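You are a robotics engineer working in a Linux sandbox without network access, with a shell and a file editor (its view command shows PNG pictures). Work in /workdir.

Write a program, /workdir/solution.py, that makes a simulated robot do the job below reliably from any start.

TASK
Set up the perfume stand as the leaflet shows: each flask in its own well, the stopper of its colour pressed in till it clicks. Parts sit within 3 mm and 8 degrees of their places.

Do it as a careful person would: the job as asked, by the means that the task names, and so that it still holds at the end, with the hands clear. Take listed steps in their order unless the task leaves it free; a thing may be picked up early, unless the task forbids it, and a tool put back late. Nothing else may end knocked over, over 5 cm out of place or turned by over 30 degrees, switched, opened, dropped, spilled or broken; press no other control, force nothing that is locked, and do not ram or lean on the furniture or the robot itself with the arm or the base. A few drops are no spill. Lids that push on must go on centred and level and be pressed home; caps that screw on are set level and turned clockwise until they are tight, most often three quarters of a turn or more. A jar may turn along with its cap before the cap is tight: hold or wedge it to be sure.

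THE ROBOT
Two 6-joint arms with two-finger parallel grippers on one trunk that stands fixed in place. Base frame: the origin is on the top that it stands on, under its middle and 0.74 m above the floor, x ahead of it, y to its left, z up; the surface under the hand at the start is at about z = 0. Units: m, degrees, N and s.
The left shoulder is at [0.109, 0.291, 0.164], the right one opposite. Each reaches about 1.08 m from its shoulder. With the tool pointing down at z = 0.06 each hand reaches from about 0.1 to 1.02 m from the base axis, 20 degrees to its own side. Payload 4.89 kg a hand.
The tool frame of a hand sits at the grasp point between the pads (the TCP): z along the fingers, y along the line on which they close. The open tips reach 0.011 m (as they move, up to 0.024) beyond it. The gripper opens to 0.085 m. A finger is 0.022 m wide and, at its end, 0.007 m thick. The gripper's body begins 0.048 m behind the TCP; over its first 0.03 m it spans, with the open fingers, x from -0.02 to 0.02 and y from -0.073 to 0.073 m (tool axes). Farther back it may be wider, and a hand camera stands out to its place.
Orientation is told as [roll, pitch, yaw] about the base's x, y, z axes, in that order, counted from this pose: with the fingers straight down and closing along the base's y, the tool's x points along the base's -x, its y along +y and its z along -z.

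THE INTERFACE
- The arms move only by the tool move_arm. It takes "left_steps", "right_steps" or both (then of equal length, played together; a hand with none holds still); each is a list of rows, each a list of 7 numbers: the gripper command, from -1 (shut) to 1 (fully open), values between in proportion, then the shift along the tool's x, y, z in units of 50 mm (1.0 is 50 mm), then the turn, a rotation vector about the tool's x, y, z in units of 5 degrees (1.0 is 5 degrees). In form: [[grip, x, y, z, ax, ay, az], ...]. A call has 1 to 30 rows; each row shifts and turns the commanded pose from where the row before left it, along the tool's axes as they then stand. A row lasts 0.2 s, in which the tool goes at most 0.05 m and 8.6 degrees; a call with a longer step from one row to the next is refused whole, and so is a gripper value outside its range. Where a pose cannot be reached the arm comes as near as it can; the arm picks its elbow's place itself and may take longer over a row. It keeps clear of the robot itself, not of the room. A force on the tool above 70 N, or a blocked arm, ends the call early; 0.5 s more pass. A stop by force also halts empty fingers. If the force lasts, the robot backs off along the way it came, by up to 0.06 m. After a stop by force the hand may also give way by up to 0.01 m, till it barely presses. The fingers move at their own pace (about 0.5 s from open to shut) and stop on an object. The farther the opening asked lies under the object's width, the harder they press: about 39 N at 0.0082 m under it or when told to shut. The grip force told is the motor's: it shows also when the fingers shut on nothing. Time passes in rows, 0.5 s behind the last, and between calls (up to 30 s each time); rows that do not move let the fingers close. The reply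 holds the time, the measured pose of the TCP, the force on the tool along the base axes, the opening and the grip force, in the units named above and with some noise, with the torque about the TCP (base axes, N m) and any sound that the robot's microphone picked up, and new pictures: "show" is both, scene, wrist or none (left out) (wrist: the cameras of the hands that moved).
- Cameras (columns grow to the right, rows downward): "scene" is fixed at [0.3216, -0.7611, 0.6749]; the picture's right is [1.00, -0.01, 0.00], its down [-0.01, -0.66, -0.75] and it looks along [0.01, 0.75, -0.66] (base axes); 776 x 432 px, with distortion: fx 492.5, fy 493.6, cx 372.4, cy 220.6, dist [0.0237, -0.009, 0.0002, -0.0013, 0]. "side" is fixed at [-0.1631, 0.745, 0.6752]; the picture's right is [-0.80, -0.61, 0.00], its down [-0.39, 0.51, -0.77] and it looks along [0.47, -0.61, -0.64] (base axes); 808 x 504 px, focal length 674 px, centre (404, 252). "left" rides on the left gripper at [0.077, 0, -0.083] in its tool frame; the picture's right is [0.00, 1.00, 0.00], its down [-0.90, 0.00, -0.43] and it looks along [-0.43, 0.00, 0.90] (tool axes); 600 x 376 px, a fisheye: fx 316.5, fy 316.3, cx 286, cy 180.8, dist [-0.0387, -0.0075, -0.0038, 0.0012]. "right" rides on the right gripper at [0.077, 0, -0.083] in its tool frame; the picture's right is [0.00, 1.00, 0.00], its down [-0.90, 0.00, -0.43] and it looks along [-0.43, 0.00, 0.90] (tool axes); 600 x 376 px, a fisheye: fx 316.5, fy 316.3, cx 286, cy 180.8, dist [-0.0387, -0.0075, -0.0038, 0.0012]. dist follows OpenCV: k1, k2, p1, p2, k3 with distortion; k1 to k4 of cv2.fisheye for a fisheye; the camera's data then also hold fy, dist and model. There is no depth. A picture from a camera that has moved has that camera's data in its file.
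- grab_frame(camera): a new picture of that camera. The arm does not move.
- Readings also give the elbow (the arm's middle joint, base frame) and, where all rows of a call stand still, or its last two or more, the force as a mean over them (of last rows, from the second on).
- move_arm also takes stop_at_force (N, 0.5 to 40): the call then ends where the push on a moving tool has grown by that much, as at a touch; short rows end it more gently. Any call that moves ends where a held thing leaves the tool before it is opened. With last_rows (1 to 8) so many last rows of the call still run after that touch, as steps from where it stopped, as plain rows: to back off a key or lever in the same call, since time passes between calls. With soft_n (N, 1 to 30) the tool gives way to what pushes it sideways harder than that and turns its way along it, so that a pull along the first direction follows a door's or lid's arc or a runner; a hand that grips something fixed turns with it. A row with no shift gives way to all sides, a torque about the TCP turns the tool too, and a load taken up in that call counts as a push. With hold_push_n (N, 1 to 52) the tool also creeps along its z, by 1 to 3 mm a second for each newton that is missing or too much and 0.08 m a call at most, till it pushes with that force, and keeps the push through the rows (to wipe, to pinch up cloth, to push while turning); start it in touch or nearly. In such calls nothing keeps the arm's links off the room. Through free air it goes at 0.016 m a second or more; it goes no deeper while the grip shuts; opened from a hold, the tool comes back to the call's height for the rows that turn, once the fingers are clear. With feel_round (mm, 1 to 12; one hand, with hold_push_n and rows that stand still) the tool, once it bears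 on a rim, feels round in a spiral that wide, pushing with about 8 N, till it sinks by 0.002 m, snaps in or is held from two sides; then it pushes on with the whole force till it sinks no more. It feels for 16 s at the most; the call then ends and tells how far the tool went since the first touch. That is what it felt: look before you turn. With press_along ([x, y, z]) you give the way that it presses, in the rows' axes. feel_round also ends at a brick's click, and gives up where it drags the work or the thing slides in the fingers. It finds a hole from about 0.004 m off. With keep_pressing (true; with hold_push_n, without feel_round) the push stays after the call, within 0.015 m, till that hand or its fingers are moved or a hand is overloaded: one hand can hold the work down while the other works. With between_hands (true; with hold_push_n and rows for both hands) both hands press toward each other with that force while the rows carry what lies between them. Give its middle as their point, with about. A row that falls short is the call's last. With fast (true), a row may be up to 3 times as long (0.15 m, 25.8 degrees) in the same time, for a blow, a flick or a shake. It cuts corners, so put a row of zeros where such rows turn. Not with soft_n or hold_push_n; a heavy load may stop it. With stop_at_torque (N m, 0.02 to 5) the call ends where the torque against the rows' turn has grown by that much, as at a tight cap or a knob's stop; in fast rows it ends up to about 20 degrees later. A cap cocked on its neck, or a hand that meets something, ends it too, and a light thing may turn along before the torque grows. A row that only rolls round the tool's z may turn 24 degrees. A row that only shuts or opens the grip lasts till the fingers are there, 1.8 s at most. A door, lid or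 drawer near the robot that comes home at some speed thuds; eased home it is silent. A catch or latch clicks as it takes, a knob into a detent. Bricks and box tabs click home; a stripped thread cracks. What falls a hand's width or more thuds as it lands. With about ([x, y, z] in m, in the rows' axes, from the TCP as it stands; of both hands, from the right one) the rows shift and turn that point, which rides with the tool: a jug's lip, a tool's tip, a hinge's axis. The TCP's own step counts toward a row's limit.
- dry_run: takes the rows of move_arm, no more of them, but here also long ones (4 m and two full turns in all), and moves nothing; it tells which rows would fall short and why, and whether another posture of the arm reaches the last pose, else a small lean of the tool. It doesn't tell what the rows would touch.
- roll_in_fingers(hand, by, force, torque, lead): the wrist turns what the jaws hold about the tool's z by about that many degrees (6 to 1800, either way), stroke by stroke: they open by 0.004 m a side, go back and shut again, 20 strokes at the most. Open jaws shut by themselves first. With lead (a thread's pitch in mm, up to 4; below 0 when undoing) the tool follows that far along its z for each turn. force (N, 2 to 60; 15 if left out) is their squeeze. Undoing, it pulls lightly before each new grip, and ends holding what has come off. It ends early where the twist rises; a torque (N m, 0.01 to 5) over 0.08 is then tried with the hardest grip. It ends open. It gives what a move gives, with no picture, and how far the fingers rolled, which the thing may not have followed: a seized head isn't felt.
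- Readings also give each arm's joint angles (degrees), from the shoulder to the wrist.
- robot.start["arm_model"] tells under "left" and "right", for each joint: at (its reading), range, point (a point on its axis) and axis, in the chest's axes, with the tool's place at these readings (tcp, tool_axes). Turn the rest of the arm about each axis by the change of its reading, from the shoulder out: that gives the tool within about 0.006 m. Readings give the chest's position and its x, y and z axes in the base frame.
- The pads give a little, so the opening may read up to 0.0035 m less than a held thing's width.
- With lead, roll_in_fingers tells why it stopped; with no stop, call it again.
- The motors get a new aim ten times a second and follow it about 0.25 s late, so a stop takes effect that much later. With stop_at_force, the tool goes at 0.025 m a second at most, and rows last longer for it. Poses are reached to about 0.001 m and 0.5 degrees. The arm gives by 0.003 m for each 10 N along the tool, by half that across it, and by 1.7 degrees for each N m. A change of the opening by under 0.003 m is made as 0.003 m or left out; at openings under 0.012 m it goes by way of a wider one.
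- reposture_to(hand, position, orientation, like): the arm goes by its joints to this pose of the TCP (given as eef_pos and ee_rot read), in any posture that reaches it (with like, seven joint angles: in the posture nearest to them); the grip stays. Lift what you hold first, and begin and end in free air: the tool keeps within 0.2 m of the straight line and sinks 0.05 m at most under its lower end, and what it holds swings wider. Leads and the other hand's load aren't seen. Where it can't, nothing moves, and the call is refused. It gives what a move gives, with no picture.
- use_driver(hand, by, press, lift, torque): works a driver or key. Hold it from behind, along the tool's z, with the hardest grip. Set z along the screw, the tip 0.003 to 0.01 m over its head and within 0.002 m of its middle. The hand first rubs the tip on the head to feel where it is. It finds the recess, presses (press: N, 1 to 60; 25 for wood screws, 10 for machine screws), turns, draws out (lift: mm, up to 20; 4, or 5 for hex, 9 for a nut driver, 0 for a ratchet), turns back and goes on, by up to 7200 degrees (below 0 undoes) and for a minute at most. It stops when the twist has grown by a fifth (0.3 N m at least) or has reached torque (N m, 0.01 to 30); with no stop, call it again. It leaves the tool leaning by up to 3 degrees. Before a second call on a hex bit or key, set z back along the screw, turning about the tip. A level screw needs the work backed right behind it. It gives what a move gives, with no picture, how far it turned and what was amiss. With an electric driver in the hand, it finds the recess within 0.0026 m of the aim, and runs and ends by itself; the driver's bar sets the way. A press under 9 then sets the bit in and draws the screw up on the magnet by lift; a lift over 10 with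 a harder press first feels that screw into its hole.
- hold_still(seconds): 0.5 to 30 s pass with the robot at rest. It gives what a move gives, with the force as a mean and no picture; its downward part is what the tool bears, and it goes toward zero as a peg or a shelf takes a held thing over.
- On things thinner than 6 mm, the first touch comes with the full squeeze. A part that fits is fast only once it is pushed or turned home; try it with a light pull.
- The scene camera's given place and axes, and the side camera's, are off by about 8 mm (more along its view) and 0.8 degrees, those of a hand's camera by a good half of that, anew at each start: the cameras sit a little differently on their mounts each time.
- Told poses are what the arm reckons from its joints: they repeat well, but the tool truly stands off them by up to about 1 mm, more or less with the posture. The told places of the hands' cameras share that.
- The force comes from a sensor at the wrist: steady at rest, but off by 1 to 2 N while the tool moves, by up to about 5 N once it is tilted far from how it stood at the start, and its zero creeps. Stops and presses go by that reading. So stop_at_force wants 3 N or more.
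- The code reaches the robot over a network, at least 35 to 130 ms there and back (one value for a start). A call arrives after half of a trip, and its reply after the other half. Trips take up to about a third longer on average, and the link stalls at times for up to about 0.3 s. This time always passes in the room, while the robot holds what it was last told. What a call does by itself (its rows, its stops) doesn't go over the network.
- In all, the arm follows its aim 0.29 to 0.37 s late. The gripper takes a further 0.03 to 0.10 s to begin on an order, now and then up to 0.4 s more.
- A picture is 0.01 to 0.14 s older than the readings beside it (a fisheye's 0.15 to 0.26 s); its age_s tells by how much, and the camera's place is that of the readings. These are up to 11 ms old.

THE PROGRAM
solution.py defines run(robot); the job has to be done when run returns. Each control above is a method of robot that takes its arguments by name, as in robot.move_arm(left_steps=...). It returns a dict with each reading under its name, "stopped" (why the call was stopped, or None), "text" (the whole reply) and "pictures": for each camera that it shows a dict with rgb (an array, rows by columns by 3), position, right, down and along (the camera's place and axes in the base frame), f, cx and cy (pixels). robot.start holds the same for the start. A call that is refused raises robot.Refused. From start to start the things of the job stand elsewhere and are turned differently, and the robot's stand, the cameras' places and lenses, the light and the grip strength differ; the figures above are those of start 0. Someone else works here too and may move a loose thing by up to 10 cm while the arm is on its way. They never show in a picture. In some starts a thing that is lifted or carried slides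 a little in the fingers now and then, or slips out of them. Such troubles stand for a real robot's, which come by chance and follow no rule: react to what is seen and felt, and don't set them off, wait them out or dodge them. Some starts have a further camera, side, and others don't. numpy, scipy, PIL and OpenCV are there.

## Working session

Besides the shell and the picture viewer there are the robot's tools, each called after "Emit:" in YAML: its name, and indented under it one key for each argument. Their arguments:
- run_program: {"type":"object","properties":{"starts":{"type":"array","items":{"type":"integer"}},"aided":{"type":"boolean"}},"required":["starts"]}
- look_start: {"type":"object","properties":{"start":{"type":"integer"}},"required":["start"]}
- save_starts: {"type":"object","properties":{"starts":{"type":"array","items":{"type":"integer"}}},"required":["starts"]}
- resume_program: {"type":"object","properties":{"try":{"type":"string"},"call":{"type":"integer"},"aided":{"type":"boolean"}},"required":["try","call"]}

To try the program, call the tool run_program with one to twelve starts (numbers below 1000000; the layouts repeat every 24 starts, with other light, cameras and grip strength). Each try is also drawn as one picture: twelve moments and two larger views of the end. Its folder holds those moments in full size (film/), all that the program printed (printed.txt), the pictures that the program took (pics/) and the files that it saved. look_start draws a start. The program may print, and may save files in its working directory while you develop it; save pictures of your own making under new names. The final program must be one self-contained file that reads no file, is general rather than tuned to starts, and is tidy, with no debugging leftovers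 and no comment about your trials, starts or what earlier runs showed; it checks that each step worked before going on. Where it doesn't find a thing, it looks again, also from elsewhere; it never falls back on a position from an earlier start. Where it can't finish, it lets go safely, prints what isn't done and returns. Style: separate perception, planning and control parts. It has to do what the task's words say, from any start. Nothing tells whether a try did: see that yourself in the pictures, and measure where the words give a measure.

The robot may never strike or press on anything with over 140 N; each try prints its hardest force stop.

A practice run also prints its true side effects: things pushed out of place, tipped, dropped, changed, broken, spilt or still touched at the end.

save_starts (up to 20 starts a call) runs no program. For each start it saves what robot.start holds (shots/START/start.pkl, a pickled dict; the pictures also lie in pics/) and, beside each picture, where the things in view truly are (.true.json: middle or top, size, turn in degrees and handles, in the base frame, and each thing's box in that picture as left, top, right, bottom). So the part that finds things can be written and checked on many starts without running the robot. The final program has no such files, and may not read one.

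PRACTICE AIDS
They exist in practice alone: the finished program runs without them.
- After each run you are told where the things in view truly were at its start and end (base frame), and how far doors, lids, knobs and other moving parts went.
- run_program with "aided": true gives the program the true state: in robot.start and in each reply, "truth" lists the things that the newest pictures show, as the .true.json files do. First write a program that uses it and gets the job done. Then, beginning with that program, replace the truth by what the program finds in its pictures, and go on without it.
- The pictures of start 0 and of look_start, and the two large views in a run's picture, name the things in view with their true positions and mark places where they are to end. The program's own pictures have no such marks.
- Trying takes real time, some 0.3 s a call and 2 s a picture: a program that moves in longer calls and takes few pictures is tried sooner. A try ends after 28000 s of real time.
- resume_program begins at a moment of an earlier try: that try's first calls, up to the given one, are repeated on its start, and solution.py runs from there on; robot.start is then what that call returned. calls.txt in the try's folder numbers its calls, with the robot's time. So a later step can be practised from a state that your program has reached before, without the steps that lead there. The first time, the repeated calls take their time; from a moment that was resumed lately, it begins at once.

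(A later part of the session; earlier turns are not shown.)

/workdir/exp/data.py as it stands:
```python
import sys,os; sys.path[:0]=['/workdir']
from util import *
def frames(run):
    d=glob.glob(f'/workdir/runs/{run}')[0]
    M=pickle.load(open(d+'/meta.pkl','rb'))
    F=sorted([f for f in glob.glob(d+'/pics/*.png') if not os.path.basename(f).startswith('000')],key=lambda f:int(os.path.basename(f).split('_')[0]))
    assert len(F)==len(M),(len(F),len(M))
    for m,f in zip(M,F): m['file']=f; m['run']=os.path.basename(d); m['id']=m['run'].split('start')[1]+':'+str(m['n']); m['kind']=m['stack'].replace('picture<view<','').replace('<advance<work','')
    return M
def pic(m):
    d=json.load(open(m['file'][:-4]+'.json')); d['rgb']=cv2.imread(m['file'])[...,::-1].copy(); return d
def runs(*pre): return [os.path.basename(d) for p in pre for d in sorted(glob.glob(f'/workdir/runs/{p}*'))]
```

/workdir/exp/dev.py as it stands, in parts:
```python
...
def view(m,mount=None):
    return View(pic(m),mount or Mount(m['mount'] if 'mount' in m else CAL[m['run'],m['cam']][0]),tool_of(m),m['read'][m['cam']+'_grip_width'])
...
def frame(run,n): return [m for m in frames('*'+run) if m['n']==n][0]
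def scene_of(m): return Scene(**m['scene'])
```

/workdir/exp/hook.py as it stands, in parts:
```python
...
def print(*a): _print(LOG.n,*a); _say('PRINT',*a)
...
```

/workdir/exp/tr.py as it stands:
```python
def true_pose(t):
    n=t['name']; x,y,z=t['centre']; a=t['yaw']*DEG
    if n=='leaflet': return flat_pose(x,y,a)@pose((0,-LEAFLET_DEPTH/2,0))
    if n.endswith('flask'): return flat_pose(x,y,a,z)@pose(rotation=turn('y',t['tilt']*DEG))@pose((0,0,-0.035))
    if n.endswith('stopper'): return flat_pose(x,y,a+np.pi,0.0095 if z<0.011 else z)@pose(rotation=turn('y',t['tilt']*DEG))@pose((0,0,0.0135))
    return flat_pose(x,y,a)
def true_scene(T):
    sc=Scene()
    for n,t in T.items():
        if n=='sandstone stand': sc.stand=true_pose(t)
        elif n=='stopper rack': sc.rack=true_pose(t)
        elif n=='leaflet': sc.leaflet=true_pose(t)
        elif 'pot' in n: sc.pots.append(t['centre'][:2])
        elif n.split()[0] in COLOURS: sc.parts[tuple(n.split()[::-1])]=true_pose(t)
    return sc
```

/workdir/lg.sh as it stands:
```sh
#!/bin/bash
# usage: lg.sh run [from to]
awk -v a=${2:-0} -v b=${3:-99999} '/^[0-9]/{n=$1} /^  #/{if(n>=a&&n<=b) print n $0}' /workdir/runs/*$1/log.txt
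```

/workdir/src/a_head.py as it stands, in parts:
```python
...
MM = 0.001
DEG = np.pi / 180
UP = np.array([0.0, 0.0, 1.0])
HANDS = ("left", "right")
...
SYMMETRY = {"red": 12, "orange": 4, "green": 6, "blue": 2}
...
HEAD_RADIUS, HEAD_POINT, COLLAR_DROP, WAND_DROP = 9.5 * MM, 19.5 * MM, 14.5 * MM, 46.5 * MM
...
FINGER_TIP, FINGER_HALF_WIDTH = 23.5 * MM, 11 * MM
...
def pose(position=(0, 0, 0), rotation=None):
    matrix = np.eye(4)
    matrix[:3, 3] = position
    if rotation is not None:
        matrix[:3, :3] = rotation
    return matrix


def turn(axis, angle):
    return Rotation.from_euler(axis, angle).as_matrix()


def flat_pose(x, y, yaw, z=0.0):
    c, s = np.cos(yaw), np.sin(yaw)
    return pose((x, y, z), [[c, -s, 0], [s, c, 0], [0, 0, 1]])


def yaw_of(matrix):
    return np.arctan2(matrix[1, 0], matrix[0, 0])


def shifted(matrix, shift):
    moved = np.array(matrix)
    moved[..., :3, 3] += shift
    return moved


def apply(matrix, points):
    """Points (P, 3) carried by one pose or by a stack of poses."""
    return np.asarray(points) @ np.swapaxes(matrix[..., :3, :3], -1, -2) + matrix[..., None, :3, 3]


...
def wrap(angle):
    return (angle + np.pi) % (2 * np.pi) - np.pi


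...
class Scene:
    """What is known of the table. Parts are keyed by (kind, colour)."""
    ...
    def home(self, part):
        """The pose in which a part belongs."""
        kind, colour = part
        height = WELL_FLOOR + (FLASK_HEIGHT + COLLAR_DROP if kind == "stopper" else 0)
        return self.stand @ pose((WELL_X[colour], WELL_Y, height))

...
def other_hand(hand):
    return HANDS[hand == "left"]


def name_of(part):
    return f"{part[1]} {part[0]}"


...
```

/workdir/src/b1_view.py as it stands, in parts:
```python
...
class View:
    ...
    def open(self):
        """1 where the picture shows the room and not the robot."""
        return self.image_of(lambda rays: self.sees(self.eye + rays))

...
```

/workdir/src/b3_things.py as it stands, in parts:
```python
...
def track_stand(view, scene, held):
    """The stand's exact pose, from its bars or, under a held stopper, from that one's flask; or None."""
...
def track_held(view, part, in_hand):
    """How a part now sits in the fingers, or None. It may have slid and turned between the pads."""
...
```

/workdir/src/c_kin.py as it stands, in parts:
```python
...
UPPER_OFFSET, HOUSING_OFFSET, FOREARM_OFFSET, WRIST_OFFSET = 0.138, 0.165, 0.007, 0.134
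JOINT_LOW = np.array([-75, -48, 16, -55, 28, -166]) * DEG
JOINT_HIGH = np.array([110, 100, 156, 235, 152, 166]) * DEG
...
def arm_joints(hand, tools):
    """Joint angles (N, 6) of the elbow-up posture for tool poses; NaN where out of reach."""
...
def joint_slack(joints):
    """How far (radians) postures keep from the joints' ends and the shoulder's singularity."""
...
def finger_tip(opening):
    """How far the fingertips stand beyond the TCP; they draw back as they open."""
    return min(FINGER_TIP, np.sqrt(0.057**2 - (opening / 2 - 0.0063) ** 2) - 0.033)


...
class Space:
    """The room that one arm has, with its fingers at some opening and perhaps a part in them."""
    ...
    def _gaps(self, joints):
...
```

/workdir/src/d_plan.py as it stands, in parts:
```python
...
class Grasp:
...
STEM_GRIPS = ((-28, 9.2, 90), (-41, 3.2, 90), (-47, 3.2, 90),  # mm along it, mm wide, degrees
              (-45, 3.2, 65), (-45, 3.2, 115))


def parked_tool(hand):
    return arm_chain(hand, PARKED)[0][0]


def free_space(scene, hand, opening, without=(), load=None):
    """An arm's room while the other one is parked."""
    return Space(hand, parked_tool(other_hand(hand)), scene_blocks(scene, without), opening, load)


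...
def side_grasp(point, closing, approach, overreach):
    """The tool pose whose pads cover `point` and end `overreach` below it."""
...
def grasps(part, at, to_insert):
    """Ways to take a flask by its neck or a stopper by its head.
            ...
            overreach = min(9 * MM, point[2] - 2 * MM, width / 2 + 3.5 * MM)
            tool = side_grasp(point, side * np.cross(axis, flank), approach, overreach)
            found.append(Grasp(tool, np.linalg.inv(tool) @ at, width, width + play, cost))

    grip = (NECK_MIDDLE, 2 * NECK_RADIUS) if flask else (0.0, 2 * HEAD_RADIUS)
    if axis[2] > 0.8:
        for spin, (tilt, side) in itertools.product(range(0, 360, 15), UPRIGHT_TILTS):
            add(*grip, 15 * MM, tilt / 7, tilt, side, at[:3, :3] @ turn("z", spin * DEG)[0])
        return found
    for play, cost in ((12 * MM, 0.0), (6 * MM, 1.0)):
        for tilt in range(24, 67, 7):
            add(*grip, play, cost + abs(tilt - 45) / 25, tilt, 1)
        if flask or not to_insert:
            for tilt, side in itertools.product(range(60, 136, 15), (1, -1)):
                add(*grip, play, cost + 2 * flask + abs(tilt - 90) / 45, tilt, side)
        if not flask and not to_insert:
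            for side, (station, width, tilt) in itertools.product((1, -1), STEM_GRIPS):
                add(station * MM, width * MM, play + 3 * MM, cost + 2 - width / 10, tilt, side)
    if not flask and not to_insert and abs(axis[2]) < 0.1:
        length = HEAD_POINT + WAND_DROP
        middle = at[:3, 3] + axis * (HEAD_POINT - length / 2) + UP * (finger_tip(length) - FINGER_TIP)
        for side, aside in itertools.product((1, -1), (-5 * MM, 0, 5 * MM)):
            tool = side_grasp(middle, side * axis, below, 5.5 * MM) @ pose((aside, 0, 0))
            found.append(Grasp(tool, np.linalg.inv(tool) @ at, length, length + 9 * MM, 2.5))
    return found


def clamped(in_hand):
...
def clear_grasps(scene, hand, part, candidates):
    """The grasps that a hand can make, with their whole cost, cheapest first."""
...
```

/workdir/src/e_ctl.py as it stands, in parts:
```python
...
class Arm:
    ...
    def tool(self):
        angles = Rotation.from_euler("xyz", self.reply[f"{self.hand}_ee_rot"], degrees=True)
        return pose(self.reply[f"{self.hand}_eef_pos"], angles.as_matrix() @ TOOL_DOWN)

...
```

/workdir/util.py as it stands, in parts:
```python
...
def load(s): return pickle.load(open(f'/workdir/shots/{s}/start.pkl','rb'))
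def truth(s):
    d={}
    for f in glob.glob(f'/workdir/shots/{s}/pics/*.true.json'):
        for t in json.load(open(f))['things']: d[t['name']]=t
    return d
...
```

View /workdir/runs/015_start46/film.png

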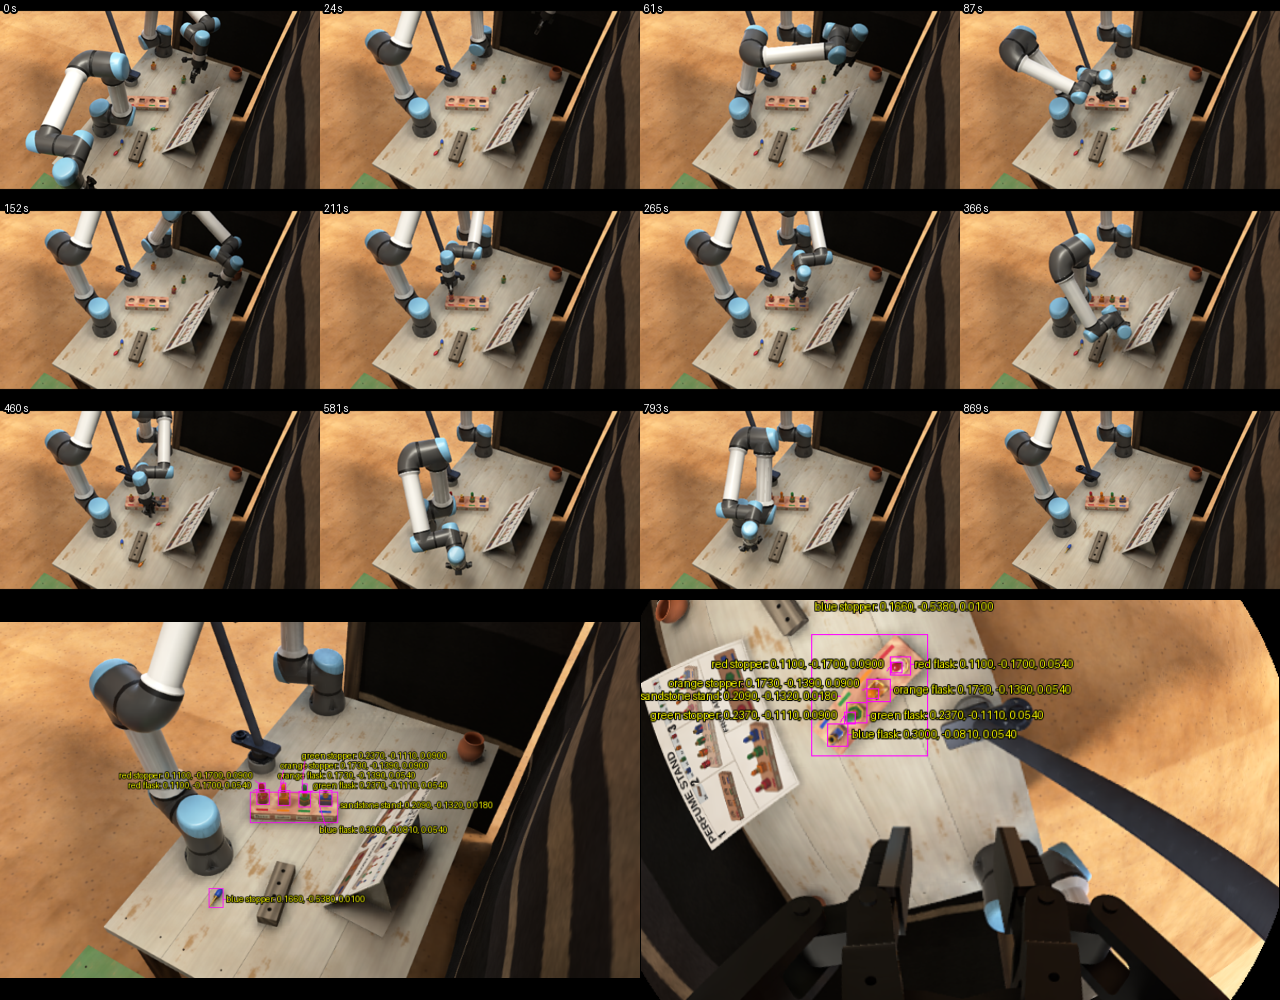

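```bash
cd /workdir && export OMP_NUM_THREADS=1 && cat > exp/why.py <<'E'
exec(open('/workdir/exp/dev.py').read())
m=frame(sys.argv[1],int(sys.argv[2])); sc=scene_of(m); p=m['part']; at=sc.parts[p]; print(p,at, sc.pots)
for h in HANDS:
  for g in grasps(p,at,False):
    if g.opening-g.width<0.0095 and g.width<0.03: continue
    J=arm_joints(h,[g.tool,shifted(g.tool,UP*.045)])
    if not np.isfinite(J).all(): continue
    sp=free_space(sc,h,g.opening,[p]); e=Space(h,parked_tool(other_hand(h)),[],g.opening)
    print(h,f'{g.width*1000:.0f}',g.tool[:3,2],(J[0]/DEG).round(),'slack',(joint_slack(J)/DEG).round(),'self',e._gaps(J)*1000,'all',sp._gaps(J)*1000)
E
python exp/why.py 015_start46 489
```

```text
('stopper', 'blue') [[-0.68  0.73 -0.02  0.17]
 [-0.02  0.02  1.   -0.52]
 [ 0.73  0.68  0.    0.01]
 [ 0.    0.    0.    1.  ]] [array([0.67, 0.4 ]), array([ 0.65, -0.66])]
left 19 [ 0.02 -0.91 -0.41] [ 71.  69.  68. 202.  74. 173.] slack [-7. -7.] self [-45.38 -45.38] all [-45.38 -45.38]
left 19 [ 0.02 -0.86 -0.52] [ 72.  66.  69. 192.  76. 171.] slack [-5. -5.] self [-43.43 -43.43] all [-43.43 -43.43]
left 19 [ 0.02 -0.79 -0.62] [ 72.  63.  68. 182.  77. 170.] slack [-4. -4.] self [-40.28 -40.28] all [-40.28 -40.28]
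left 19 [ 0.02 -0.71 -0.71] [ 72.  62.  65. 171.  79. 168.] slack [-2. -2.] self [-36.05 -36.05] all [-36.05 -36.05]
left 19 [ 0.02 -0.62 -0.79] [ 73.  61.  61. 160.  80. 168.] slack [-2. -2.] self [-30.85 -30.85] all [-30.85 -30.85]
left 19 [ 0.01 -0.51 -0.86] [ 73.  62.  56. 148.  82. 167.] slack [-1. -1.] self [-27.81 -24.92] all [-27.81 -24.92]
left 19 [ 0.01 -0.41 -0.91] [ 74.  63.  49. 135.  84. 167.] slack [-1. -1.] self [-22.35 -18.72] all [-22.35 -18.72]
left 19 [ 0.01 -0.5  -0.87] [ 73.  62.  55. 146.  83. 167.] slack [-1. -1.] self [-27.28 -24.03] all [-27.28 -24.03]
left 19 [ 0.01 -0.5  -0.87] [ 73.  62.  55. 146.  83. -13.] slack [37. 37.] self [-27.28 -24.03] all [-27.28 -24.03]
left 19 [ 0.01 -0.26 -0.97] [ 75.  68.  35. 118.  86. 166.] slack [-0. -0.] self [-26.78 -24.52] all [-26.78 -24.52]
left 19 [ 0.01 -0.26 -0.97] [ 75.  68.  35. 118.  86. -14.] slack [19. 17.] self [-26.78 -24.52] all [-26.78 -24.52]
left 3 [ 0.01 -0.42 -0.91] [ 75.  72.  30. 127.  84. 167.] slack [-1. -1.] self [-32.2  -29.58] all [-32.2  -29.58]
left 3 [ 0.01 -0.42 -0.91] [ 75.  72.  30. 127.  84. -13.] slack [14. 12.] self [-32.2  -29.58] all [-32.2  -29.58]
right 19 [ 0.02 -0.79 -0.62] [ -30. -191.  172.   16.  132. -135.] slack [-143.  -83.] self [-323.75 -182.93] all [-323.75 -182.93]
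right 19 [-0.  0. -1.] [-109.  -85.  165.   80.   90.  159.] slack [-37. -34.] self [-62.93 -81.2 ] all [-62.93 -81.2 ]
right 19 [-0.  0. -1.] [-109.  -85.  165.   80.   90.  -21.] slack [-37. -34.] self [-67.84 -96.21] all [-67.84 -96.21]
right 19 [-0.01  0.26 -0.97] [-99. -43. 162. 104.  93. 169.] slack [-24. -24.] self [-24.28 -29.17] all [-24.28 -29.17]
right 19 [-0.01  0.26 -0.97] [-99. -43. 162. 104.  93. -11.] slack [-24. -24.] self [-64.95 -66.22] all [-64.95 -66.22]
right 19 [-0.01  0.5  -0.87] [-96. -20. 155. 105.  94. 173.] slack [-21. -21.] self [9.42 5.49] all [9.42 5.49]
right 19 [-0.01  0.5  -0.87] [-96. -20. 155. 105.  94.  -7.] slack [-21. -21.] self [-32.39 -27.21] all [-32.39 -27.21]
right 19 [-0.02  0.71 -0.71] [-95.  -3. 148. 100.  94. 175.] slack [-20. -20.] self [ 2.29 36.2 ] all [ 2.29 36.2 ]
right 19 [-0.02  0.71 -0.71] [-95.  -3. 148. 100.  94.  -5.] slack [-20. -20.] self [4.81 8.44] all [4.81 8.44]
right 9 [-0.  0. -1.] [-103.  -63.  166.  103.   90.  165.] slack [-28. -28.] self [-36.49 -42.08] all [-36.49 -42.08]
right 3 [-0.  0. -1.] [-102.  -54.  166.  111.   90.  167.] slack [-27. -27.] self [-34.8  -25.77] all [-34.8  -25.77]
right 3 [-0.  0. -1.] [-101.  -51.  165.  115.   90.  167.] slack [-26. -26.] self [-34.24 -18.58] all [-34.24 -18.58]
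right 3 [-0.01  0.42 -0.91] [-96. -17. 152. 111.  93. 174.] slack [-21. -21.] self [15.41 40.67] all [15.41 40.67]
right 9 [-0.  0. -1.] [-103.  -63.  166.  103.   90.  -15.] slack [-28. -28.] self [-58.7  -83.71] all [-58.7  -83.71]
right 3 [-0.  0. -1.] [-102.  -54.  166.  111.   90.  -13.] slack [-27. -27.] self [-50.88 -67.72] all [-50.88 -67.72]
right 3 [-0.  0. -1.] [-101.  -51.  165.  115.   90.  -13.] slack [-26. -26.] self [-45.66 -60.64] all [-45.66 -60.64]
right 3 [-0.01  0.42 -0.91] [-96. -17. 152. 111.  93.  -6.] slack [-21. -21.] self [0.61 4.32] all [0.61 4.32]
right 66 [-0.  0. -1.] [-103.  -70.  167.   97.   90. -104.] slack [-28. -28.] self [-37.82 -57.19] all [-37.82 -57.19]
right 66 [-0.  0. -1.] [-106.  -74.  167.   93.   90. -107.] slack [-31. -31.] self [-42.84 -61.39] all [-42.84 -61.39]
right 66 [-0.  0. -1.] [-109.  -77.  166.   89.   90. -111.] slack [-34. -34.] self [-49.03 -65.29] all [-49.03 -65.29]
right 66 [-0.  0. -1.] [-109.  -77.  166.   89.   90.   69.] slack [-34. -34.] self [-49.03 -65.29] all [-49.03 -65.29]
right 66 [-0.  0. -1.] [-106.  -74.  167.   93.   90.   73.] slack [-31. -31.] self [-42.84 -61.39] all [-42.84 -61.39]
right 66 [-0.  0. -1.] [-103.  -70.  167.   97.   90.   76.] slack [-28. -28.] self [-37.82 -57.19] all [-37.82 -57.19]
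```

```bash
cd /workdir && python - <<'E'
import sys; sys.path[:0]=['/workdir']
from util import *
s=load(0)
for h in ('left','right'):
    print([(j['at'],j['range']) for j in s['arm_model'][h]['joints']])
E
cat exp/feas.py exp/feas2.py exp/t_dry.py; grep -l "w=0.06[0-9]* .*| grip<pick" runs/01[2-5]*/log.txt
```

```text
import sys,time,re; sys.path[:0]=['/workdir']
from util import *
for f in('src/a_head.py','src/c_kin.py','src/d_plan.py','exp/tr.py'): exec(open(f).read())
rng=np.random.default_rng(0)
for s in map(int,sys.argv[1:]):
    sc=true_scene(truth(s%24)); out=[]; t0=time.time()
    if s>=24:
        for p in PARTS[4:]:
            while 1:
                T=flat_pose(*(sc.parts[p][:2,3]+rng.uniform(-.07,.07,2)),rng.uniform(0,7),.0095)@pose(rotation=turn('y',90*DEG))
                b=part_balls(p)
                if block_gaps(scene_blocks(sc,[p]),apply(T,b[:,:3]),b[:,3]-.0015).min()>0 and np.hypot(T[0,3]-.06,T[1,3]+.42)>.13 and T[0,3]>.1: break
            sc.parts[p]=T
    for kind in('flask','stopper'):
      todo=[p for p in PARTS if p[0]==kind]
      while todo:
        pl=[(plan_move(sc,p,lambda h,T:np.zeros(len(T))),p) for p in todo]
        tr,p=min(pl,key=lambda e:e[0].cost if e[0] else 99); todo.remove(p)
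        if tr:
            n=tr.grasp.in_hand[:3,2]
            out.append(f"{p[1][0].upper()}{tr.hand[0]}{'' if tr.to_insert else '*'}{np.degrees(np.arctan2(-n[0],-n[2])):.0f}/{tr.grasp.opening*1000:.0f}:{tr.cost:.1f}")
        else: out.append('FAIL'+p[1][0]); pickle.dump((sc.stand,sc.rack,sc.leaflet,[],dict(sc.parts)),open(f'/tmp/fail{s}.pkl','wb'))
        sc.parts[p]=sc.home(p)
    print(s,' '.join(o.ljust(14) for o in out[4*(s>=24):]),round(time.time()-t0,1),flush=True)
import sys,time,re; sys.path[:0]=['/workdir']
from util import *
for f in('src/a_head.py','src/c_kin.py','src/d_plan.py','exp/tr.py'): exec(open(f).read())
for f in glob.glob('/tmp/fail*.pkl'):
    sc=Scene(*pickle.load(open(f,'rb'))); p=[p for p in PARTS if p not in sc.installed()][0]
    r=plan_shove(sc,p,dict(rack=sc.rack,stand=sc.stand)); print(f,p,r and (r[:2],(r[3]-r[2])[:3,3]))
for s in range(24):
    sc=true_scene(truth(s)); o=[]; t=time.time()
    for p in PARTS:
        b=[]
        for h in HANDS:
            L=plan_looks(free_space(sc,h,.033),parked_tool(h),sc.parts[p][:3,3]+UP*.04*(p[0]=='flask'),.18)
            if L: c=apply(L[0],[CAMERA_AT])[0]-sc.parts[p][:3,3]; b.append(int(np.degrees(np.arctan2(np.hypot(*c[:2]),c[2]))))
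            else: b.append(None)
        o.append(b)
    for p in PARTS: sc.parts[p]=sc.home(p)
    print(s,o,[plan_press(sc,p,'right',parked_tool('right'))[0][0] for p in PARTS[4:]],round(time.time()-t,1))
def run(robot):
    import pickle
    rng=np.random.default_rng(0)
    arms={h:Arm(robot,h) for h in HANDS}; sc=Scene()
    for a in arms.values(): a.line(shifted(a.aim,UP*(0.38-a.aim[2,3])),0.04)
    def space(h,things=None): return Space(h,arms[HANDS[h=='left']].aim,scene_blocks(sc) if things is None else things,0.035)
    for h,a in arms.items():
        a.grip(0.035)
        a.follow(space(h).route(a.aim,arm_chain(h,PARKED)[0][0],rng)); print(a.reply[h+'_joint angles'],gap_between(a.tool,a.aim))
    robot.grab_frame(camera='scene');robot.grab_frame(camera='side')
    a=arms['right']; a.follow(space('right').route(a.aim,pose((.35,-.15,.3),TOOL_DOWN),rng))
    sp=space('right',[block(pose((5,5,5)))]); out=[]
    T=np.array([pose((rng.uniform(0.02,.45),rng.uniform(-.6,.55),rng.uniform(.03,.25)),turn('z',rng.uniform(-4,4))@turn('y',rng.choice([0,1,1])*rng.uniform(-1.3,1.3))@TOOL_DOWN) for i in range(9000)])
    Q=arm_joints('right',T); c=sp.clearance(Q); ok=np.where((joint_slack(Q)>0)&(c>-0.025)&(c<0.02)&(arm_chain('right',Q)[1][:,:,1].max(1)<0.58))[0][:500]
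    for i in ok:
        try: path=sp.route(a.aim,T[i],rng)
        except Setback: continue
        path=path[::-1][::max(3,len(path)//20+1)][::-1]; rows=[]; last=a.aim
        for t in path:
            s,r=step_between(last,t); last=t; rows.append([-0.18]+np.r_[s/ROW_SHIFT,r/ROW_TURN].tolist())
        try: txt=robot.dry_run(right_steps=rows)['text']
        except robot.Refused as e: txt='refused '+str(e)
        out.append((T[i],Q[i],c[i],len(rows),txt))
    pickle.dump(out,open('dry.pkl','wb')); print(len(ok),len(out))
runs/013_start36/log.txt
runs/013_start37/log.txt
runs/015_start46/log.txtTraceback (most recent call last):
  File "<stdin>", line 5, in <module>
KeyError: 'joints'
```

```bash
cd /workdir && python - <<'E'
import sys; sys.path[:0]=['/workdir']
from util import *
s=load(0)
for h in ('left','right'):
    m=s['arm_model'][h]; print({k:v for k,v in m.items() if k in('at','range')} if isinstance(m,dict) else m)
E
grep -A7 "w=0.06[0-9]* .*| grip<pick" runs/015_start46/log.txt | cut -c1-150 | head -16
cat > exp/feasmap.py <<'E'
import sys,time,re; sys.path[:0]=['/workdir']
from util import *
for f in('src/a_head.py','src/c_kin.py','src/d_plan.py','exp/tr.py'): exec(open(f).read())
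sc0=true_scene(truth(0)); p=(sys.argv[1],'blue')
def row(x):
    o=f'{x:5.2f} '
    for y in YS:
        if min(np.hypot(x-.06,abs(y)-.42)-.1,np.hypot(x,y)-.07)<0: o+=' #'; continue
        n=0
        for yaw in range(0,360,45):
            at=flat_pose(x,y,yaw*DEG,.0095)@pose(rotation=turn('y',90*DEG))@pose((0,0,.0135)) if p[0]=='stopper' else flat_pose(x,y,yaw*DEG,.018)@pose(rotation=turn('y',90*DEG))@pose((0,0,-.035))
            if len(sys.argv)>2: at=flat_pose(x,y,0)
            sc=Scene(leaflet=sc0.leaflet,parts={p:at}); G=grasps(p,at,False)
            n+=not any(clear_grasps(sc,h,p,G) for h in HANDS)
            if len(sys.argv)>2: break
        o+=f' {n or "."}'
    return o
YS=np.arange(-.7,.66,.04)
import multiprocessing as mp
for o in mp.Pool(2).imap(row,np.arange(0.02,.38,.04)): print(o)
E
export OMP_NUM_THREADS=1; time python exp/feasmap.py stopper
```

```text
{'at': [-20.72, -8.98, 0.0, 105.17, 96.12, 90.02, -20.76], 'range': [[-170.0, 170.0], [-95.0, 112.0], [0.0, 0.0], [2.0, 164.0], [-66.0, 273.0], [-170.0, 170.0], [-175.0, 175.0]]}
{'at': [22.14, 13.54, 0.0, 82.1, 95.71, 89.94, 22.16], 'range': [[-170.0, 170.0], [-95.0, 112.0], [0.0, 0.0], [2.0, 164.0], [-66.0, 273.0], [-170.0, 170.0], [-175.0, 175.0]]}
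383 t=593.7 r n=1  [0.3949, -0.5243, 0.0211] [-0.2, 0.4, -13.4] F=[-0.3, -0.1, 0.3] w=0.0659   | grip<pick<move<advance<attempt<work<attempt
384 t=594.6 r n=1  [0.3949, -0.5243, 0.0212] [-0.2, 0.4, -13.4] F=[-0.3, 0.0, 1.1] w=0.0659   | grip<pick<move<advance<attempt<work<attempt
385 t=596.3 r n=5  [0.3949, -0.5239, 0.066] [-0.1, 0.4, -13.4] F=[-0.4, -0.2, -0.3] w=0.0659   | _reach<follow<line<pick<move<advance<attempt<work<att
386 t=597.1 r n=1  [0.3952, -0.5251, 0.066] [-0.2, -0.3, -12.9] F=[-0.9, 0.0, 0.3] w=0.0659   | _reach<follow<line<pick<move<advance<attempt<work<atte
387 t=600.2 r n=12  [0.3507, -0.226, 0.0674] [0.2, 0.4, 15.6] F=[-0.4, -0.5, 0.2] w=0.0659   | _reach<follow<travel<lay_down<move<advance<attempt<work
388 t=601.1 r n=1  [0.3503, -0.2256, 0.0665] [-0.4, 0.3, 15.6] F=[-0.4, -0.4, 0.9] w=0.0659   | _reach<follow<travel<lay_down<move<advance<attempt<wor
389 t=605.3 r n=16 {'stop_at_force': 4.0} [0.3514, -0.226, 0.021] [-0.4, 0.3, 15.6] F=[-0.8, -0.2, 1.4] w=0.0659  stopped in row 16 (right hand): the 
390 t=606.3 r n=1  [0.3523, -0.2255, 0.0211] [-0.4, 0.3, 15.6] F=[-0.9, -0.3, 0.5] w=0.0749   | grip<release<lay_down<move<advance<attempt<work<attemp
391 t=607.8 r n=4  [0.3522, -0.2261, 0.0662] [-0.3, 0.3, 15.6] F=[-0.6, 0.2, 0.4] w=0.0749   | _reach<follow<line<release<lay_down<move<advance<attemp
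 0.02  8 8 8 8 8 # # # # # 2 . . . . . # # # # . . . . . 2 # # # # # 8 8 8
 0.06  7 8 8 8 8 # # # # # 3 . . . . . 3 # # 3 . . . . . 3 # # # # # 8 8 8
 0.10  7 6 7 7 7 # # # # # . . . . . . . 1 1 . . . . . . . # # # # # 7 7 8
 0.14  6 6 5 3 5 5 # # # 2 . . . . . . . . . . . . . . . . 2 # # # 7 6 4 8
 0.18  4 4 4 3 2 2 2 3 . . . . . . . . . . . . . . . . . . . . 3 2 2 4 5 8
 0.22  2 2 3 1 . . . . . . . . . . . . . . . . . . . . . . . . . . . 1 2 7
 0.26  1 . . . . . . . . . . . . . . . . . . . . . . . . . . . . . . . 1 5
 0.30  . . . . . . . . . . . . . . . . . . . . . . . . . . . . . . . . . 2
 0.34  . . . . . . . . . . . . . . . . . . . . . . . . . . . . . . . . . 2
real	0m18.725s
user	0m33.538s
sys	0m0.100s
```

```bash
cd /workdir && export OMP_NUM_THREADS=1 && cat > exp/ed.py <<'E'
class ed:
    def __init__(s,p): s.p='/workdir/'+p; s.s=open(s.p).read()
    def __call__(s,a,b):
        assert s.s.count(a)>=1,a
        s.s=s.s.replace(a,b); open(s.p,'w').write(s.s); return s
    def cut(s,a,b,new):
        i=s.s.index(a); j=s.s.index(b,i); return s(s.s[i:j],new)
E
python - <<'E'
exec(open('/workdir/exp/ed.py').read())
ed('src/c_kin.py')("[-75, -48,","[-135, -48,")
ed('src/d_plan.py').cut('        middle = at[:3, 3] + axis * (HEAD_POINT - length / 2)','    return found\n\n\ndef clamped','''        middle = at[:3, 3] + axis * (HEAD_POINT - length / 2)
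        for side, (lean, aside) in itertools.product((1, -1), END_GRIPS):
            approach = Rotation.from_rotvec(axis * lean * DEG).apply(below)
            tool = (side_grasp(middle, side * axis, approach, (7 if lean else 5.5) * MM)
                    @ pose((aside * MM, 0, FINGER_TIP - finger_tip(length))))
            found.append(Grasp(tool, np.linalg.inv(tool) @ at, length, length + 9 * MM, 2.5 + abs(lean) / 30))
''')('''              (-45, 3.2, 65), (-45, 3.2, 115))
''','''              (-45, 3.2, 65), (-45, 3.2, 115))
END_GRIPS = ((0, 0), (0, 5), (0, -5), (20, 0), (-20, 0), (40, 0), (-40, 0), (55, 0), (-55, 0))  # degrees, mm aside
''')
E
python exp/feasmap.py stopper; python exp/feasmap.py flask;  python exp/feasmap.py flask up
```

```text
 0.02  . . . . 1 # # # # # . . . . . . # # # # . . . . . . # # # # # 8 8 8
 0.06  . . . . 1 # # # # # 1 . . . . . 1 # # 1 . . . . . 1 # # # # # 8 8 8
 0.10  . . . . . # # # # # . . . . . . . . . . . . . . . . # # # # # 7 7 8
 0.14  . . . . . 2 # # # . . . . . . . . . . . . . . . . . . # # # 5 4 . 8
 0.18  . . . . . . . . . . . . . . . . . . . . . . . . . . . . . . . . 1 8
 0.22  . . . . . . . . . . . . . . . . . . . . . . . . . . . . . . . . 1 5
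 0.26  . . . . . . . . . . . . . . . . . . . . . . . . . . . . . . . . . 3
 0.30  . . . . . . . . . . . . . . . . . . . . . . . . . . . . . . . . . .
 0.34  . . . . . . . . . . . . . . . . . . . . . . . . . . . . . . . . . .
 0.02  . 1 4 4 5 # # # # # 3 . . . . 3 # # # # 3 . . . . 3 # # # # # 8 8 8
 0.06  . 1 1 4 5 # # # # # 3 . . . . 1 5 # # 5 1 . . . . 3 # # # # # 8 8 8
 0.10  . . 1 2 3 # # # # # 3 . . . . . 2 4 4 2 . . . . . 3 # # # # # 7 7 7
 0.14  . . . . 3 5 # # # 5 . . . . . . . . . . . . . . . . 5 # # # 6 6 5 8
 0.18  . . . . 1 1 3 3 2 . . . . . . . . . . . . . . . . . . 2 3 4 2 2 5 8
 0.22  . . . . . . . . . . . . . . . . . . . . . . . . . . . . . . . . 3 6
 0.26  . . . . . . . . . . . . . . . . . . . . . . . . . . . . . . . . . 5
 0.30  . . . . . . . . . . . . . . . . . . . . . . . . . . . . . . . . . 4
 0.34  . . . . . . . . . . . . . . . . . . . . . . . . . . . . . . . . . 3
 0.02  . . . . . # # # # # . . . . . . # # # # . . . . . . # # # # # 1 1 1
 0.06  . . . . . # # # # # . . . . . . . # # . . . . . . . # # # # # 1 1 1
 0.10  . . . . . # # # # # . . . . . . . . . . . . . . . . # # # # # . . 1
 0.14  . . . . . . # # # . . . . . . . . . . . . . . . . . . # # # . . . 1
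 0.18  . . . . . . . . . . . . . . . . . . . . . . . . . . . . . . . . . .
 0.22  . . . . . . . . . . . . . . . . . . . . . . . . . . . . . . . . . .
 0.26  . . . . . . . . . . . . . . . . . . . . . . . . . . . . . . . . . .
 0.30  . . . . . . . . . . . . . . . . . . . . . . . . . . . . . . . . . .
 0.34  . . . . . . . . . . . . . . . . . . . . . . . . . . . . . . . . . .
```

```bash
cd /workdir && export OMP_NUM_THREADS=1 && grep -c feel_round runs/01[45]*/log.txt; ./lg.sh 015_start47 115 150; ./lg.sh 015_start49 140 175; cat > exp/p_yaw.py <<'E'
exec(open('/workdir/exp/dev.py').read())
for r in runs(*sys.argv[1:]):
    M=frames(r)
    for a,b in zip(M,M[1:]):
        if 'hover_over_home<seat' in a['kind']:
            p=a['part']; v=view(a); ih=track_held(v,p,a['held'][1]); T=true_scene(a['T']); st=track_stand(v,scene_of(a),(p,ih)); n=SYMMETRY[p[1]]
            at=v.tool@ih; t=a['T'][name_of(p)]
            print(a['id'],p[1].ljust(6),'yaw est-true %.1f'%(wrap(n*(yaw_of(at)-t['yaw']*DEG))/n/DEG),'stand %.1f'%(wrap(yaw_of(st)-yaw_of(T.stand))/DEG),'rel',((apply(at,[(0,0,.035)])[0]-t['centre'])-(replace(T,stand=st).home(p)-T.home(p))[:3,3])@st[:3,:3]*1000,'tilt',t['tilt'],at[:2,2]/DEG)
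E
python exp/p_yaw.py 015 | grep -v red
```

```text
runs/014_start40/log.txt:0
runs/014_start41/log.txt:2
runs/014_start42/log.txt:0
runs/014_start43/log.txt:0
runs/015_start44/log.txt:0
runs/015_start45/log.txt:1
runs/015_start46/log.txt:0
runs/015_start47/log.txt:2
runs/015_start48/log.txt:0
runs/015_start49/log.txt:2
runs/015_start50/log.txt:0
runs/015_start51/log.txt:1
117  # track_part blue flask v=1 q=[0.69 0.  ] [0.062, 0.089, 0.035] tilt 0 err [-0.1, -0.0, 0.0] dtilt 0
122  # track_part blue flask v=1 q=[0.48 0.  ] [0.062, 0.089, 0.035] tilt 0 err [0.2, 0.1, 0.0] dtilt 0
125  # track_part blue flask v=1 q=[0.48 0.  ] [0.062, 0.088, 0.035] tilt 0 err [0.3, -0.7, 0.0] dtilt 0
130  # track_held blue flask q=[0.45 0.44] [0.063, 0.089, 0.07] tilt 0 err [0.6, -0.4, 0.1] dtilt 0 prior  [-0.0, -0.3, 0.1] dtilt 0
134  # track_held blue flask q=[0.54 0.55] [0.324, -0.118, 0.09] tilt 0 err [-0.0, -0.1, -0.4] dtilt 0 prior  [-0.0, -0.1, -0.7] dtilt 0
134  # track_stand q=0.78 [0.293, -0.017] err [-0.5, 0.1] -0.0
140  # PRINT Setback: the left arm fell short.
147  # track_part blue flask v=1 q=[0.72 0.  ] [0.323, -0.118, 0.054] tilt 0 err [-0.7, 0.1, -0.0] dtilt 0
142  # track_part green flask v=1 q=[0.76 0.  ] [0.339, -0.028, 0.054] tilt 0 err [-0.1, -0.4, -0.0] dtilt 0
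145  # track_part blue flask v=1 q=[0.7 0. ] [0.081, 0.111, 0.035] tilt 0 err [-0.6, 0.2, 0.0] dtilt 0
150  # track_part blue flask v=1 q=[0.46 0.  ] [0.081, 0.111, 0.035] tilt 0 err [-0.7, 0.1, 0.0] dtilt 0
153  # track_part blue flask v=1 q=[0.53 0.  ] [0.081, 0.111, 0.035] tilt 0 err [-0.5, -0.1, 0.0] dtilt 0
159  # track_held blue flask q=[0.51 0.48] [0.082, 0.11, 0.069] tilt 0 err [-0.7, -0.6, 0.3] dtilt 0 prior  [-0.7, -0.6, 0.3] dtilt 0
163  # track_held blue flask q=[0.59 0.62] [0.335, -0.099, 0.089] tilt 0 err [-0.1, -0.8, -0.6] dtilt 0 prior  [0.0, -0.9, -0.4] dtilt 0
163  # track_stand q=0.79 [0.332, 0.007] err [0.0, -0.2] -0.2
169  # PRINT Setback: the left arm fell short.
44:102 green  yaw est-true 1.2 stand -0.5 rel [0.21 1.22 0.01] tilt 0 [-0.26  0.07]
44:106 green  yaw est-true 0.6 stand -0.5 rel [0.45 0.65 0.67] tilt 0 [-0.15  0.03]
44:136 blue   yaw est-true -1.3 stand -0.6 rel [0.41 0.62 0.32] tilt 0 [-0.12 -0.13]
44:200 orange yaw est-true 0.2 stand -0.5 rel [0.02 0.1  0.89] tilt 0 [-0.22 -0.34]
45:105 green  yaw est-true -0.0 stand 0.3 rel [ 0.19 -0.14 -0.67] tilt 0 [ 0.07 -0.43]
45:134 blue   yaw est-true 2.2 stand 0.3 rel [ 0.74 -0.39 -0.54] tilt 1 [-0.17  0.08]
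45:196 orange yaw est-true 0.2 stand 0.2 rel [-0.6   0.6  -0.75] tilt 0 [0.16 0.21]
46:100 blue   yaw est-true 0.3 stand -0.2 rel [-0.06 -0.2  -0.81] tilt 1 [-0.24  0.3 ]
46:103 blue   yaw est-true -0.7 stand -0.2 rel [ 0.72  0.11 -0.2 ] tilt 0 [-0.1  -0.17]
46:164 green  yaw est-true -0.2 stand -0.2 rel [ 0.09 -0.09  0.3 ] tilt 0 [ 0.05 -0.1 ]
46:198 orange yaw est-true -0.6 stand -0.2 rel [ 0.47  0.13 -0.62] tilt 0 [-0.17  0.35]
47:105 green  yaw est-true -0.7 stand -0.0 rel [ 0.39  0.71 -0.12] tilt 0 [-0.   -0.11]
47:134 blue   yaw est-true 0.4 stand -0.0 rel [ 0.27  0.45 -0.38] tilt 0 [-0.1   0.01]
47:197 orange yaw est-true -0.5 stand 0.0 rel [ 0.42 -0.15  0.13] tilt 1 [1.25 0.07]
48:104 orange yaw est-true -0.2 stand 0.4 rel [0.78 1.13 0.45] tilt 1 [0.77 0.14]
48:135 blue   yaw est-true 0.5 stand 0.3 rel [0.86 0.34 0.13] tilt 1 [-0.01 -0.05]
48:199 green  yaw est-true -0.5 stand 0.4 rel [-0.76  0.11  0.34] tilt 0 [0.01 0.01]
49:100 orange yaw est-true -0.3 stand -0.3 rel [-0.55 -0.07  0.07] tilt 0 [0.11 0.07]
49:131 green  yaw est-true 0.5 stand -0.2 rel [-0.35  0.13 -0.55] tilt 0 [-0.17 -0.05]
49:163 blue   yaw est-true 0.6 stand -0.2 rel [ 0.56  0.31 -0.59] tilt 0 [ 0.21 -0.02]
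50:133 green  yaw est-true 0.5 stand -0.0 rel [-0.38 -0.14  0.33] tilt 0 [-0.15 -0.07]
50:167 blue   yaw est-true 0.0 stand 0.2 rel [ 0.24 -0.06  0.81] tilt 0 [0.04 0.17]
50:197 orange yaw est-true 0.1 stand 0.1 rel [ 0.35  0.55 -0.3 ] tilt 0 [ 0.25 -0.07]
51:98 orange yaw est-true -0.2 stand 0.1 rel [-1.03  0.33 -0.72] tilt 0 [-0.17 -0.11]
51:130 blue   yaw est-true 0.3 stand -0.0 rel [-0.37 -0.87 -0.68] tilt 0 [-0.06 -0.19]
51:164 green  yaw est-true -1.0 stand -0.1 rel [-0.87  0.1   0.32] tilt 0 [ 0.22 -0.15]
```

```bash
cd /workdir && grep -h -B3 -A1 feel_round runs/015*/log.txt | sed 's/stopped in row \([0-9]*\).*measured one/STOP\1/' | cut -c1-175; grep -h "feel<seat" runs/015*/log.txt | awk '{print $9}' | tr -d ']' | sort | tr '\n' ' '
```

```text
135 t=228.6 l n=1  [0.3196, -0.1561, 0.1319] [-0.5, -0.2, -89.4] F=[-0.3, 0.4, 0.0] w=0.0187   | _reach<follow<line<hover_over_home<seat_flask<move<advance<attempt<work<attemp
136 t=229.5 l n=1  [0.3187, -0.1573, 0.1316] [-1.0, -0.2, -89.4] F=[0.0, 0.4, 0.1] w=0.0187   | _reach<follow<line<hover_over_home<seat_flask<move<advance<attempt<work<attempt
137 t=232.1 l n=14 {'stop_at_force': 5.0} [0.3204, -0.1573, 0.1098] [-0.8, -0.4, -89.3] F=[0.1, 0.4, -0.2] w=0.0187  stopped in row 10 (left hand): the force on the tool chang
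138 t=242.2 l n=3 {'hold_push_n': 8, 'feel_round': 4} [0.3212, -0.1571, 0.0959] [-1.5, -0.3, -90.1] F=[0.2, 0.0, 0.4] w=0.0192  STOP3 | seat_flask<move<advance<attempt<work<at
139 t=243.3 l n=1  [0.3211, -0.1571, 0.0959] [-1.5, -0.3, -90.1] F=[0.1, 0.4, 0.5] w=0.0331   | grip<release<seat_flask<move<advance<attempt<work<attempt
--
135 t=234.3 l n=1  [0.3229, -0.1171, 0.1296] [-0.3, 0.0, -17.0] F=[-0.1, -0.3, -0.1] w=0.0187   | _reach<follow<line<hover_over_home<seat_flask<move<advance<attempt<work<attem
136 t=235.3 l n=1  [0.3234, -0.1181, 0.1291] [-0.2, 0.0, -17.0] F=[-0.3, -0.3, -0.3] w=0.0187   | _reach<follow<line<hover_over_home<seat_flask<move<advance<attempt<work<attem
137 t=237.8 l n=14 {'stop_at_force': 5.0} [0.3233, -0.1181, 0.1083] [-0.2, 0.0, -16.5] F=[0.2, 0.5, -1.1] w=0.0187  stopped in row 9 (left hand): the force on the tool changed
138 t=256.2 l n=3 {'hold_push_n': 8, 'feel_round': 4} [0.3214, -0.116, 0.0945] [-1.4, -1.4, -16.5] F=[7.6, -5.2, 7.7] w=0.0187   | seat_flask<move<advance<attempt<work<attempt
139 t=257.8 l n=1  [0.3213, -0.1161, 0.0944] [-1.4, -1.4, -16.5] F=[0.8, -0.5, 0.2] w=0.0333   | grip<release<seat_flask<move<advance<attempt<work<attempt
--
198 t=348.9 r n=1  [0.2926, 0.0189, 0.1305] [-1.0, -0.2, 103.2] F=[0.0, 0.7, -1.5] w=0.0187   | _reach<follow<line<hover_over_home<seat_flask<move<advance<attempt<work<attempt
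199 t=349.9 r n=1  [0.2919, 0.018, 0.1303] [-1.1, -0.2, 102.8] F=[-0.1, 0.0, -0.8] w=0.0187   | _reach<follow<line<hover_over_home<seat_flask<move<advance<attempt<work<attempt
200 t=352.5 r n=14 {'stop_at_force': 5.0} [0.2921, 0.0184, 0.1093] [-0.9, -0.3, 102.8] F=[-0.5, 0.4, -0.5] w=0.0187  stopped in row 10 (right hand): the force on the tool chan
201 t=359.9 r n=3 {'hold_push_n': 8, 'feel_round': 4} [0.2894, 0.0163, 0.0958] [-2.2, -0.8, 103.4] F=[0.4, -0.3, 0.7] w=0.0187  STOP3 | seat_flask<move<advance<attempt<work<at
202 t=361.1 r n=1  [0.2895, 0.0164, 0.0957] [-2.2, -0.8, 103.3] F=[0.6, -0.1, -0.2] w=0.0333   | grip<release<seat_flask<move<advance<attempt<work<attempt
--
132 t=210.1 l n=1  [0.3387, -0.0286, 0.1294] [-0.5, -0.2, 72.3] F=[0.3, -0.3, -0.6] w=0.0187   | _reach<follow<line<hover_over_home<seat_flask<move<advance<attempt<work<attemp
133 t=210.9 l n=1  [0.3385, -0.0285, 0.1305] [0.0, -0.1, 71.8] F=[0.5, 0.1, -0.7] w=0.0187   | _reach<follow<line<hover_over_home<seat_flask<move<advance<attempt<work<attempt
134 t=214.0 l n=14 {'stop_at_force': 5.0} [0.3383, -0.0288, 0.099] [-0.4, -0.2, 72.3] F=[-0.3, 0.1, 0.6] w=0.0187  stopped in row 13 (left hand): the force on the tool changed
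135 t=231.3 l n=3 {'hold_push_n': 8, 'feel_round': 4} [0.3365, -0.0284, 0.0975] [-1.1, 0.0, 70.7] F=[0.0, -0.3, 7.6] w=0.0191   | seat_flask<move<advance<attempt<work<attempt
136 t=232.7 l n=1  [0.3365, -0.0284, 0.0974] [-1.1, 0.0, 70.7] F=[0.4, -0.3, 0.0] w=0.0332   | grip<release<seat_flask<move<advance<attempt<work<attempt
--
164 t=264.3 l n=1  [0.336, -0.0987, 0.1306] [0.3, 0.4, -123.3] F=[0.5, 0.0, -0.9] w=0.0187   | _reach<follow<line<hover_over_home<seat_flask<move<advance<attempt<work<attempt
165 t=265.1 l n=1  [0.3363, -0.0977, 0.1298] [-0.2, 0.0, -122.8] F=[0.1, 0.0, -1.4] w=0.0187   | _reach<follow<line<hover_over_home<seat_flask<move<advance<attempt<work<attemp
166 t=267.7 l n=14 {'stop_at_force': 5.0} [0.3368, -0.0981, 0.1097] [-0.2, 0.1, -122.8] F=[0.5, -0.5, -1.1] w=0.0187  stopped in row 10 (left hand): the force on the tool chan
167 t=285.9 l n=3 {'hold_push_n': 8, 'feel_round': 4} [0.3335, -0.0983, 0.0939] [0.5, -0.1, -121.8] F=[3.0, -2.1, 8.9] w=0.0187   | seat_flask<move<advance<attempt<work<attemp
168 t=287.3 l n=1  [0.3335, -0.0984, 0.0939] [0.5, -0.1, -121.8] F=[0.5, 0.1, -0.6] w=0.0332   | grip<release<seat_flask<move<advance<attempt<work<attempt
--
99 t=184.0 l n=1  [0.3155, 0.1425, 0.1307] [0.2, -0.5, 29.8] F=[0.1, -0.1, -0.8] w=0.0187   | _reach<follow<line<hover_over_home<seat_flask<move<advance<attempt<work<attempt
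100 t=185.1 l n=1  [0.3148, 0.141, 0.1306] [0.3, 0.0, 29.3] F=[0.8, 0.8, -1.4] w=0.0187   | _reach<follow<line<hover_over_home<seat_flask<move<advance<attempt<work<attempt
101 t=187.7 l n=14 {'stop_at_force': 5.0} [0.3147, 0.1424, 0.1093] [-0.1, -0.2, 29.5] F=[1.2, 0.2, -0.8] w=0.0187  stopped in row 10 (left hand): the force on the tool changed
102 t=196.2 l n=3 {'hold_push_n': 8, 'feel_round': 4} [0.3144, 0.1451, 0.0956] [-1.2, -0.2, 29.4] F=[0.2, 2.0, 1.3] w=0.0187  STOP3 | seat_flask<move<advance<attempt<work<atte
103 t=197.4 l n=1  [0.3143, 0.1447, 0.0956] [-1.3, -0.2, 29.4] F=[0.2, 0.7, 0.8] w=0.0331   | grip<release<seat_flask<move<advance<attempt<work<attempt
0.0936 0.0942 0.0943 0.0945 0.0946 0.0946 0.0947 0.0947 0.0948 0.0948 0.0949 0.095 0.0953 0.0954 0.0955 0.0955 0.0956 0.0956 0.0956 0.096 0.0962 0.0969 0.0974 0.0977 0.099 0.0998 0.1 0.1083 0.1093 0.1093 0.1097 0.1098 
```

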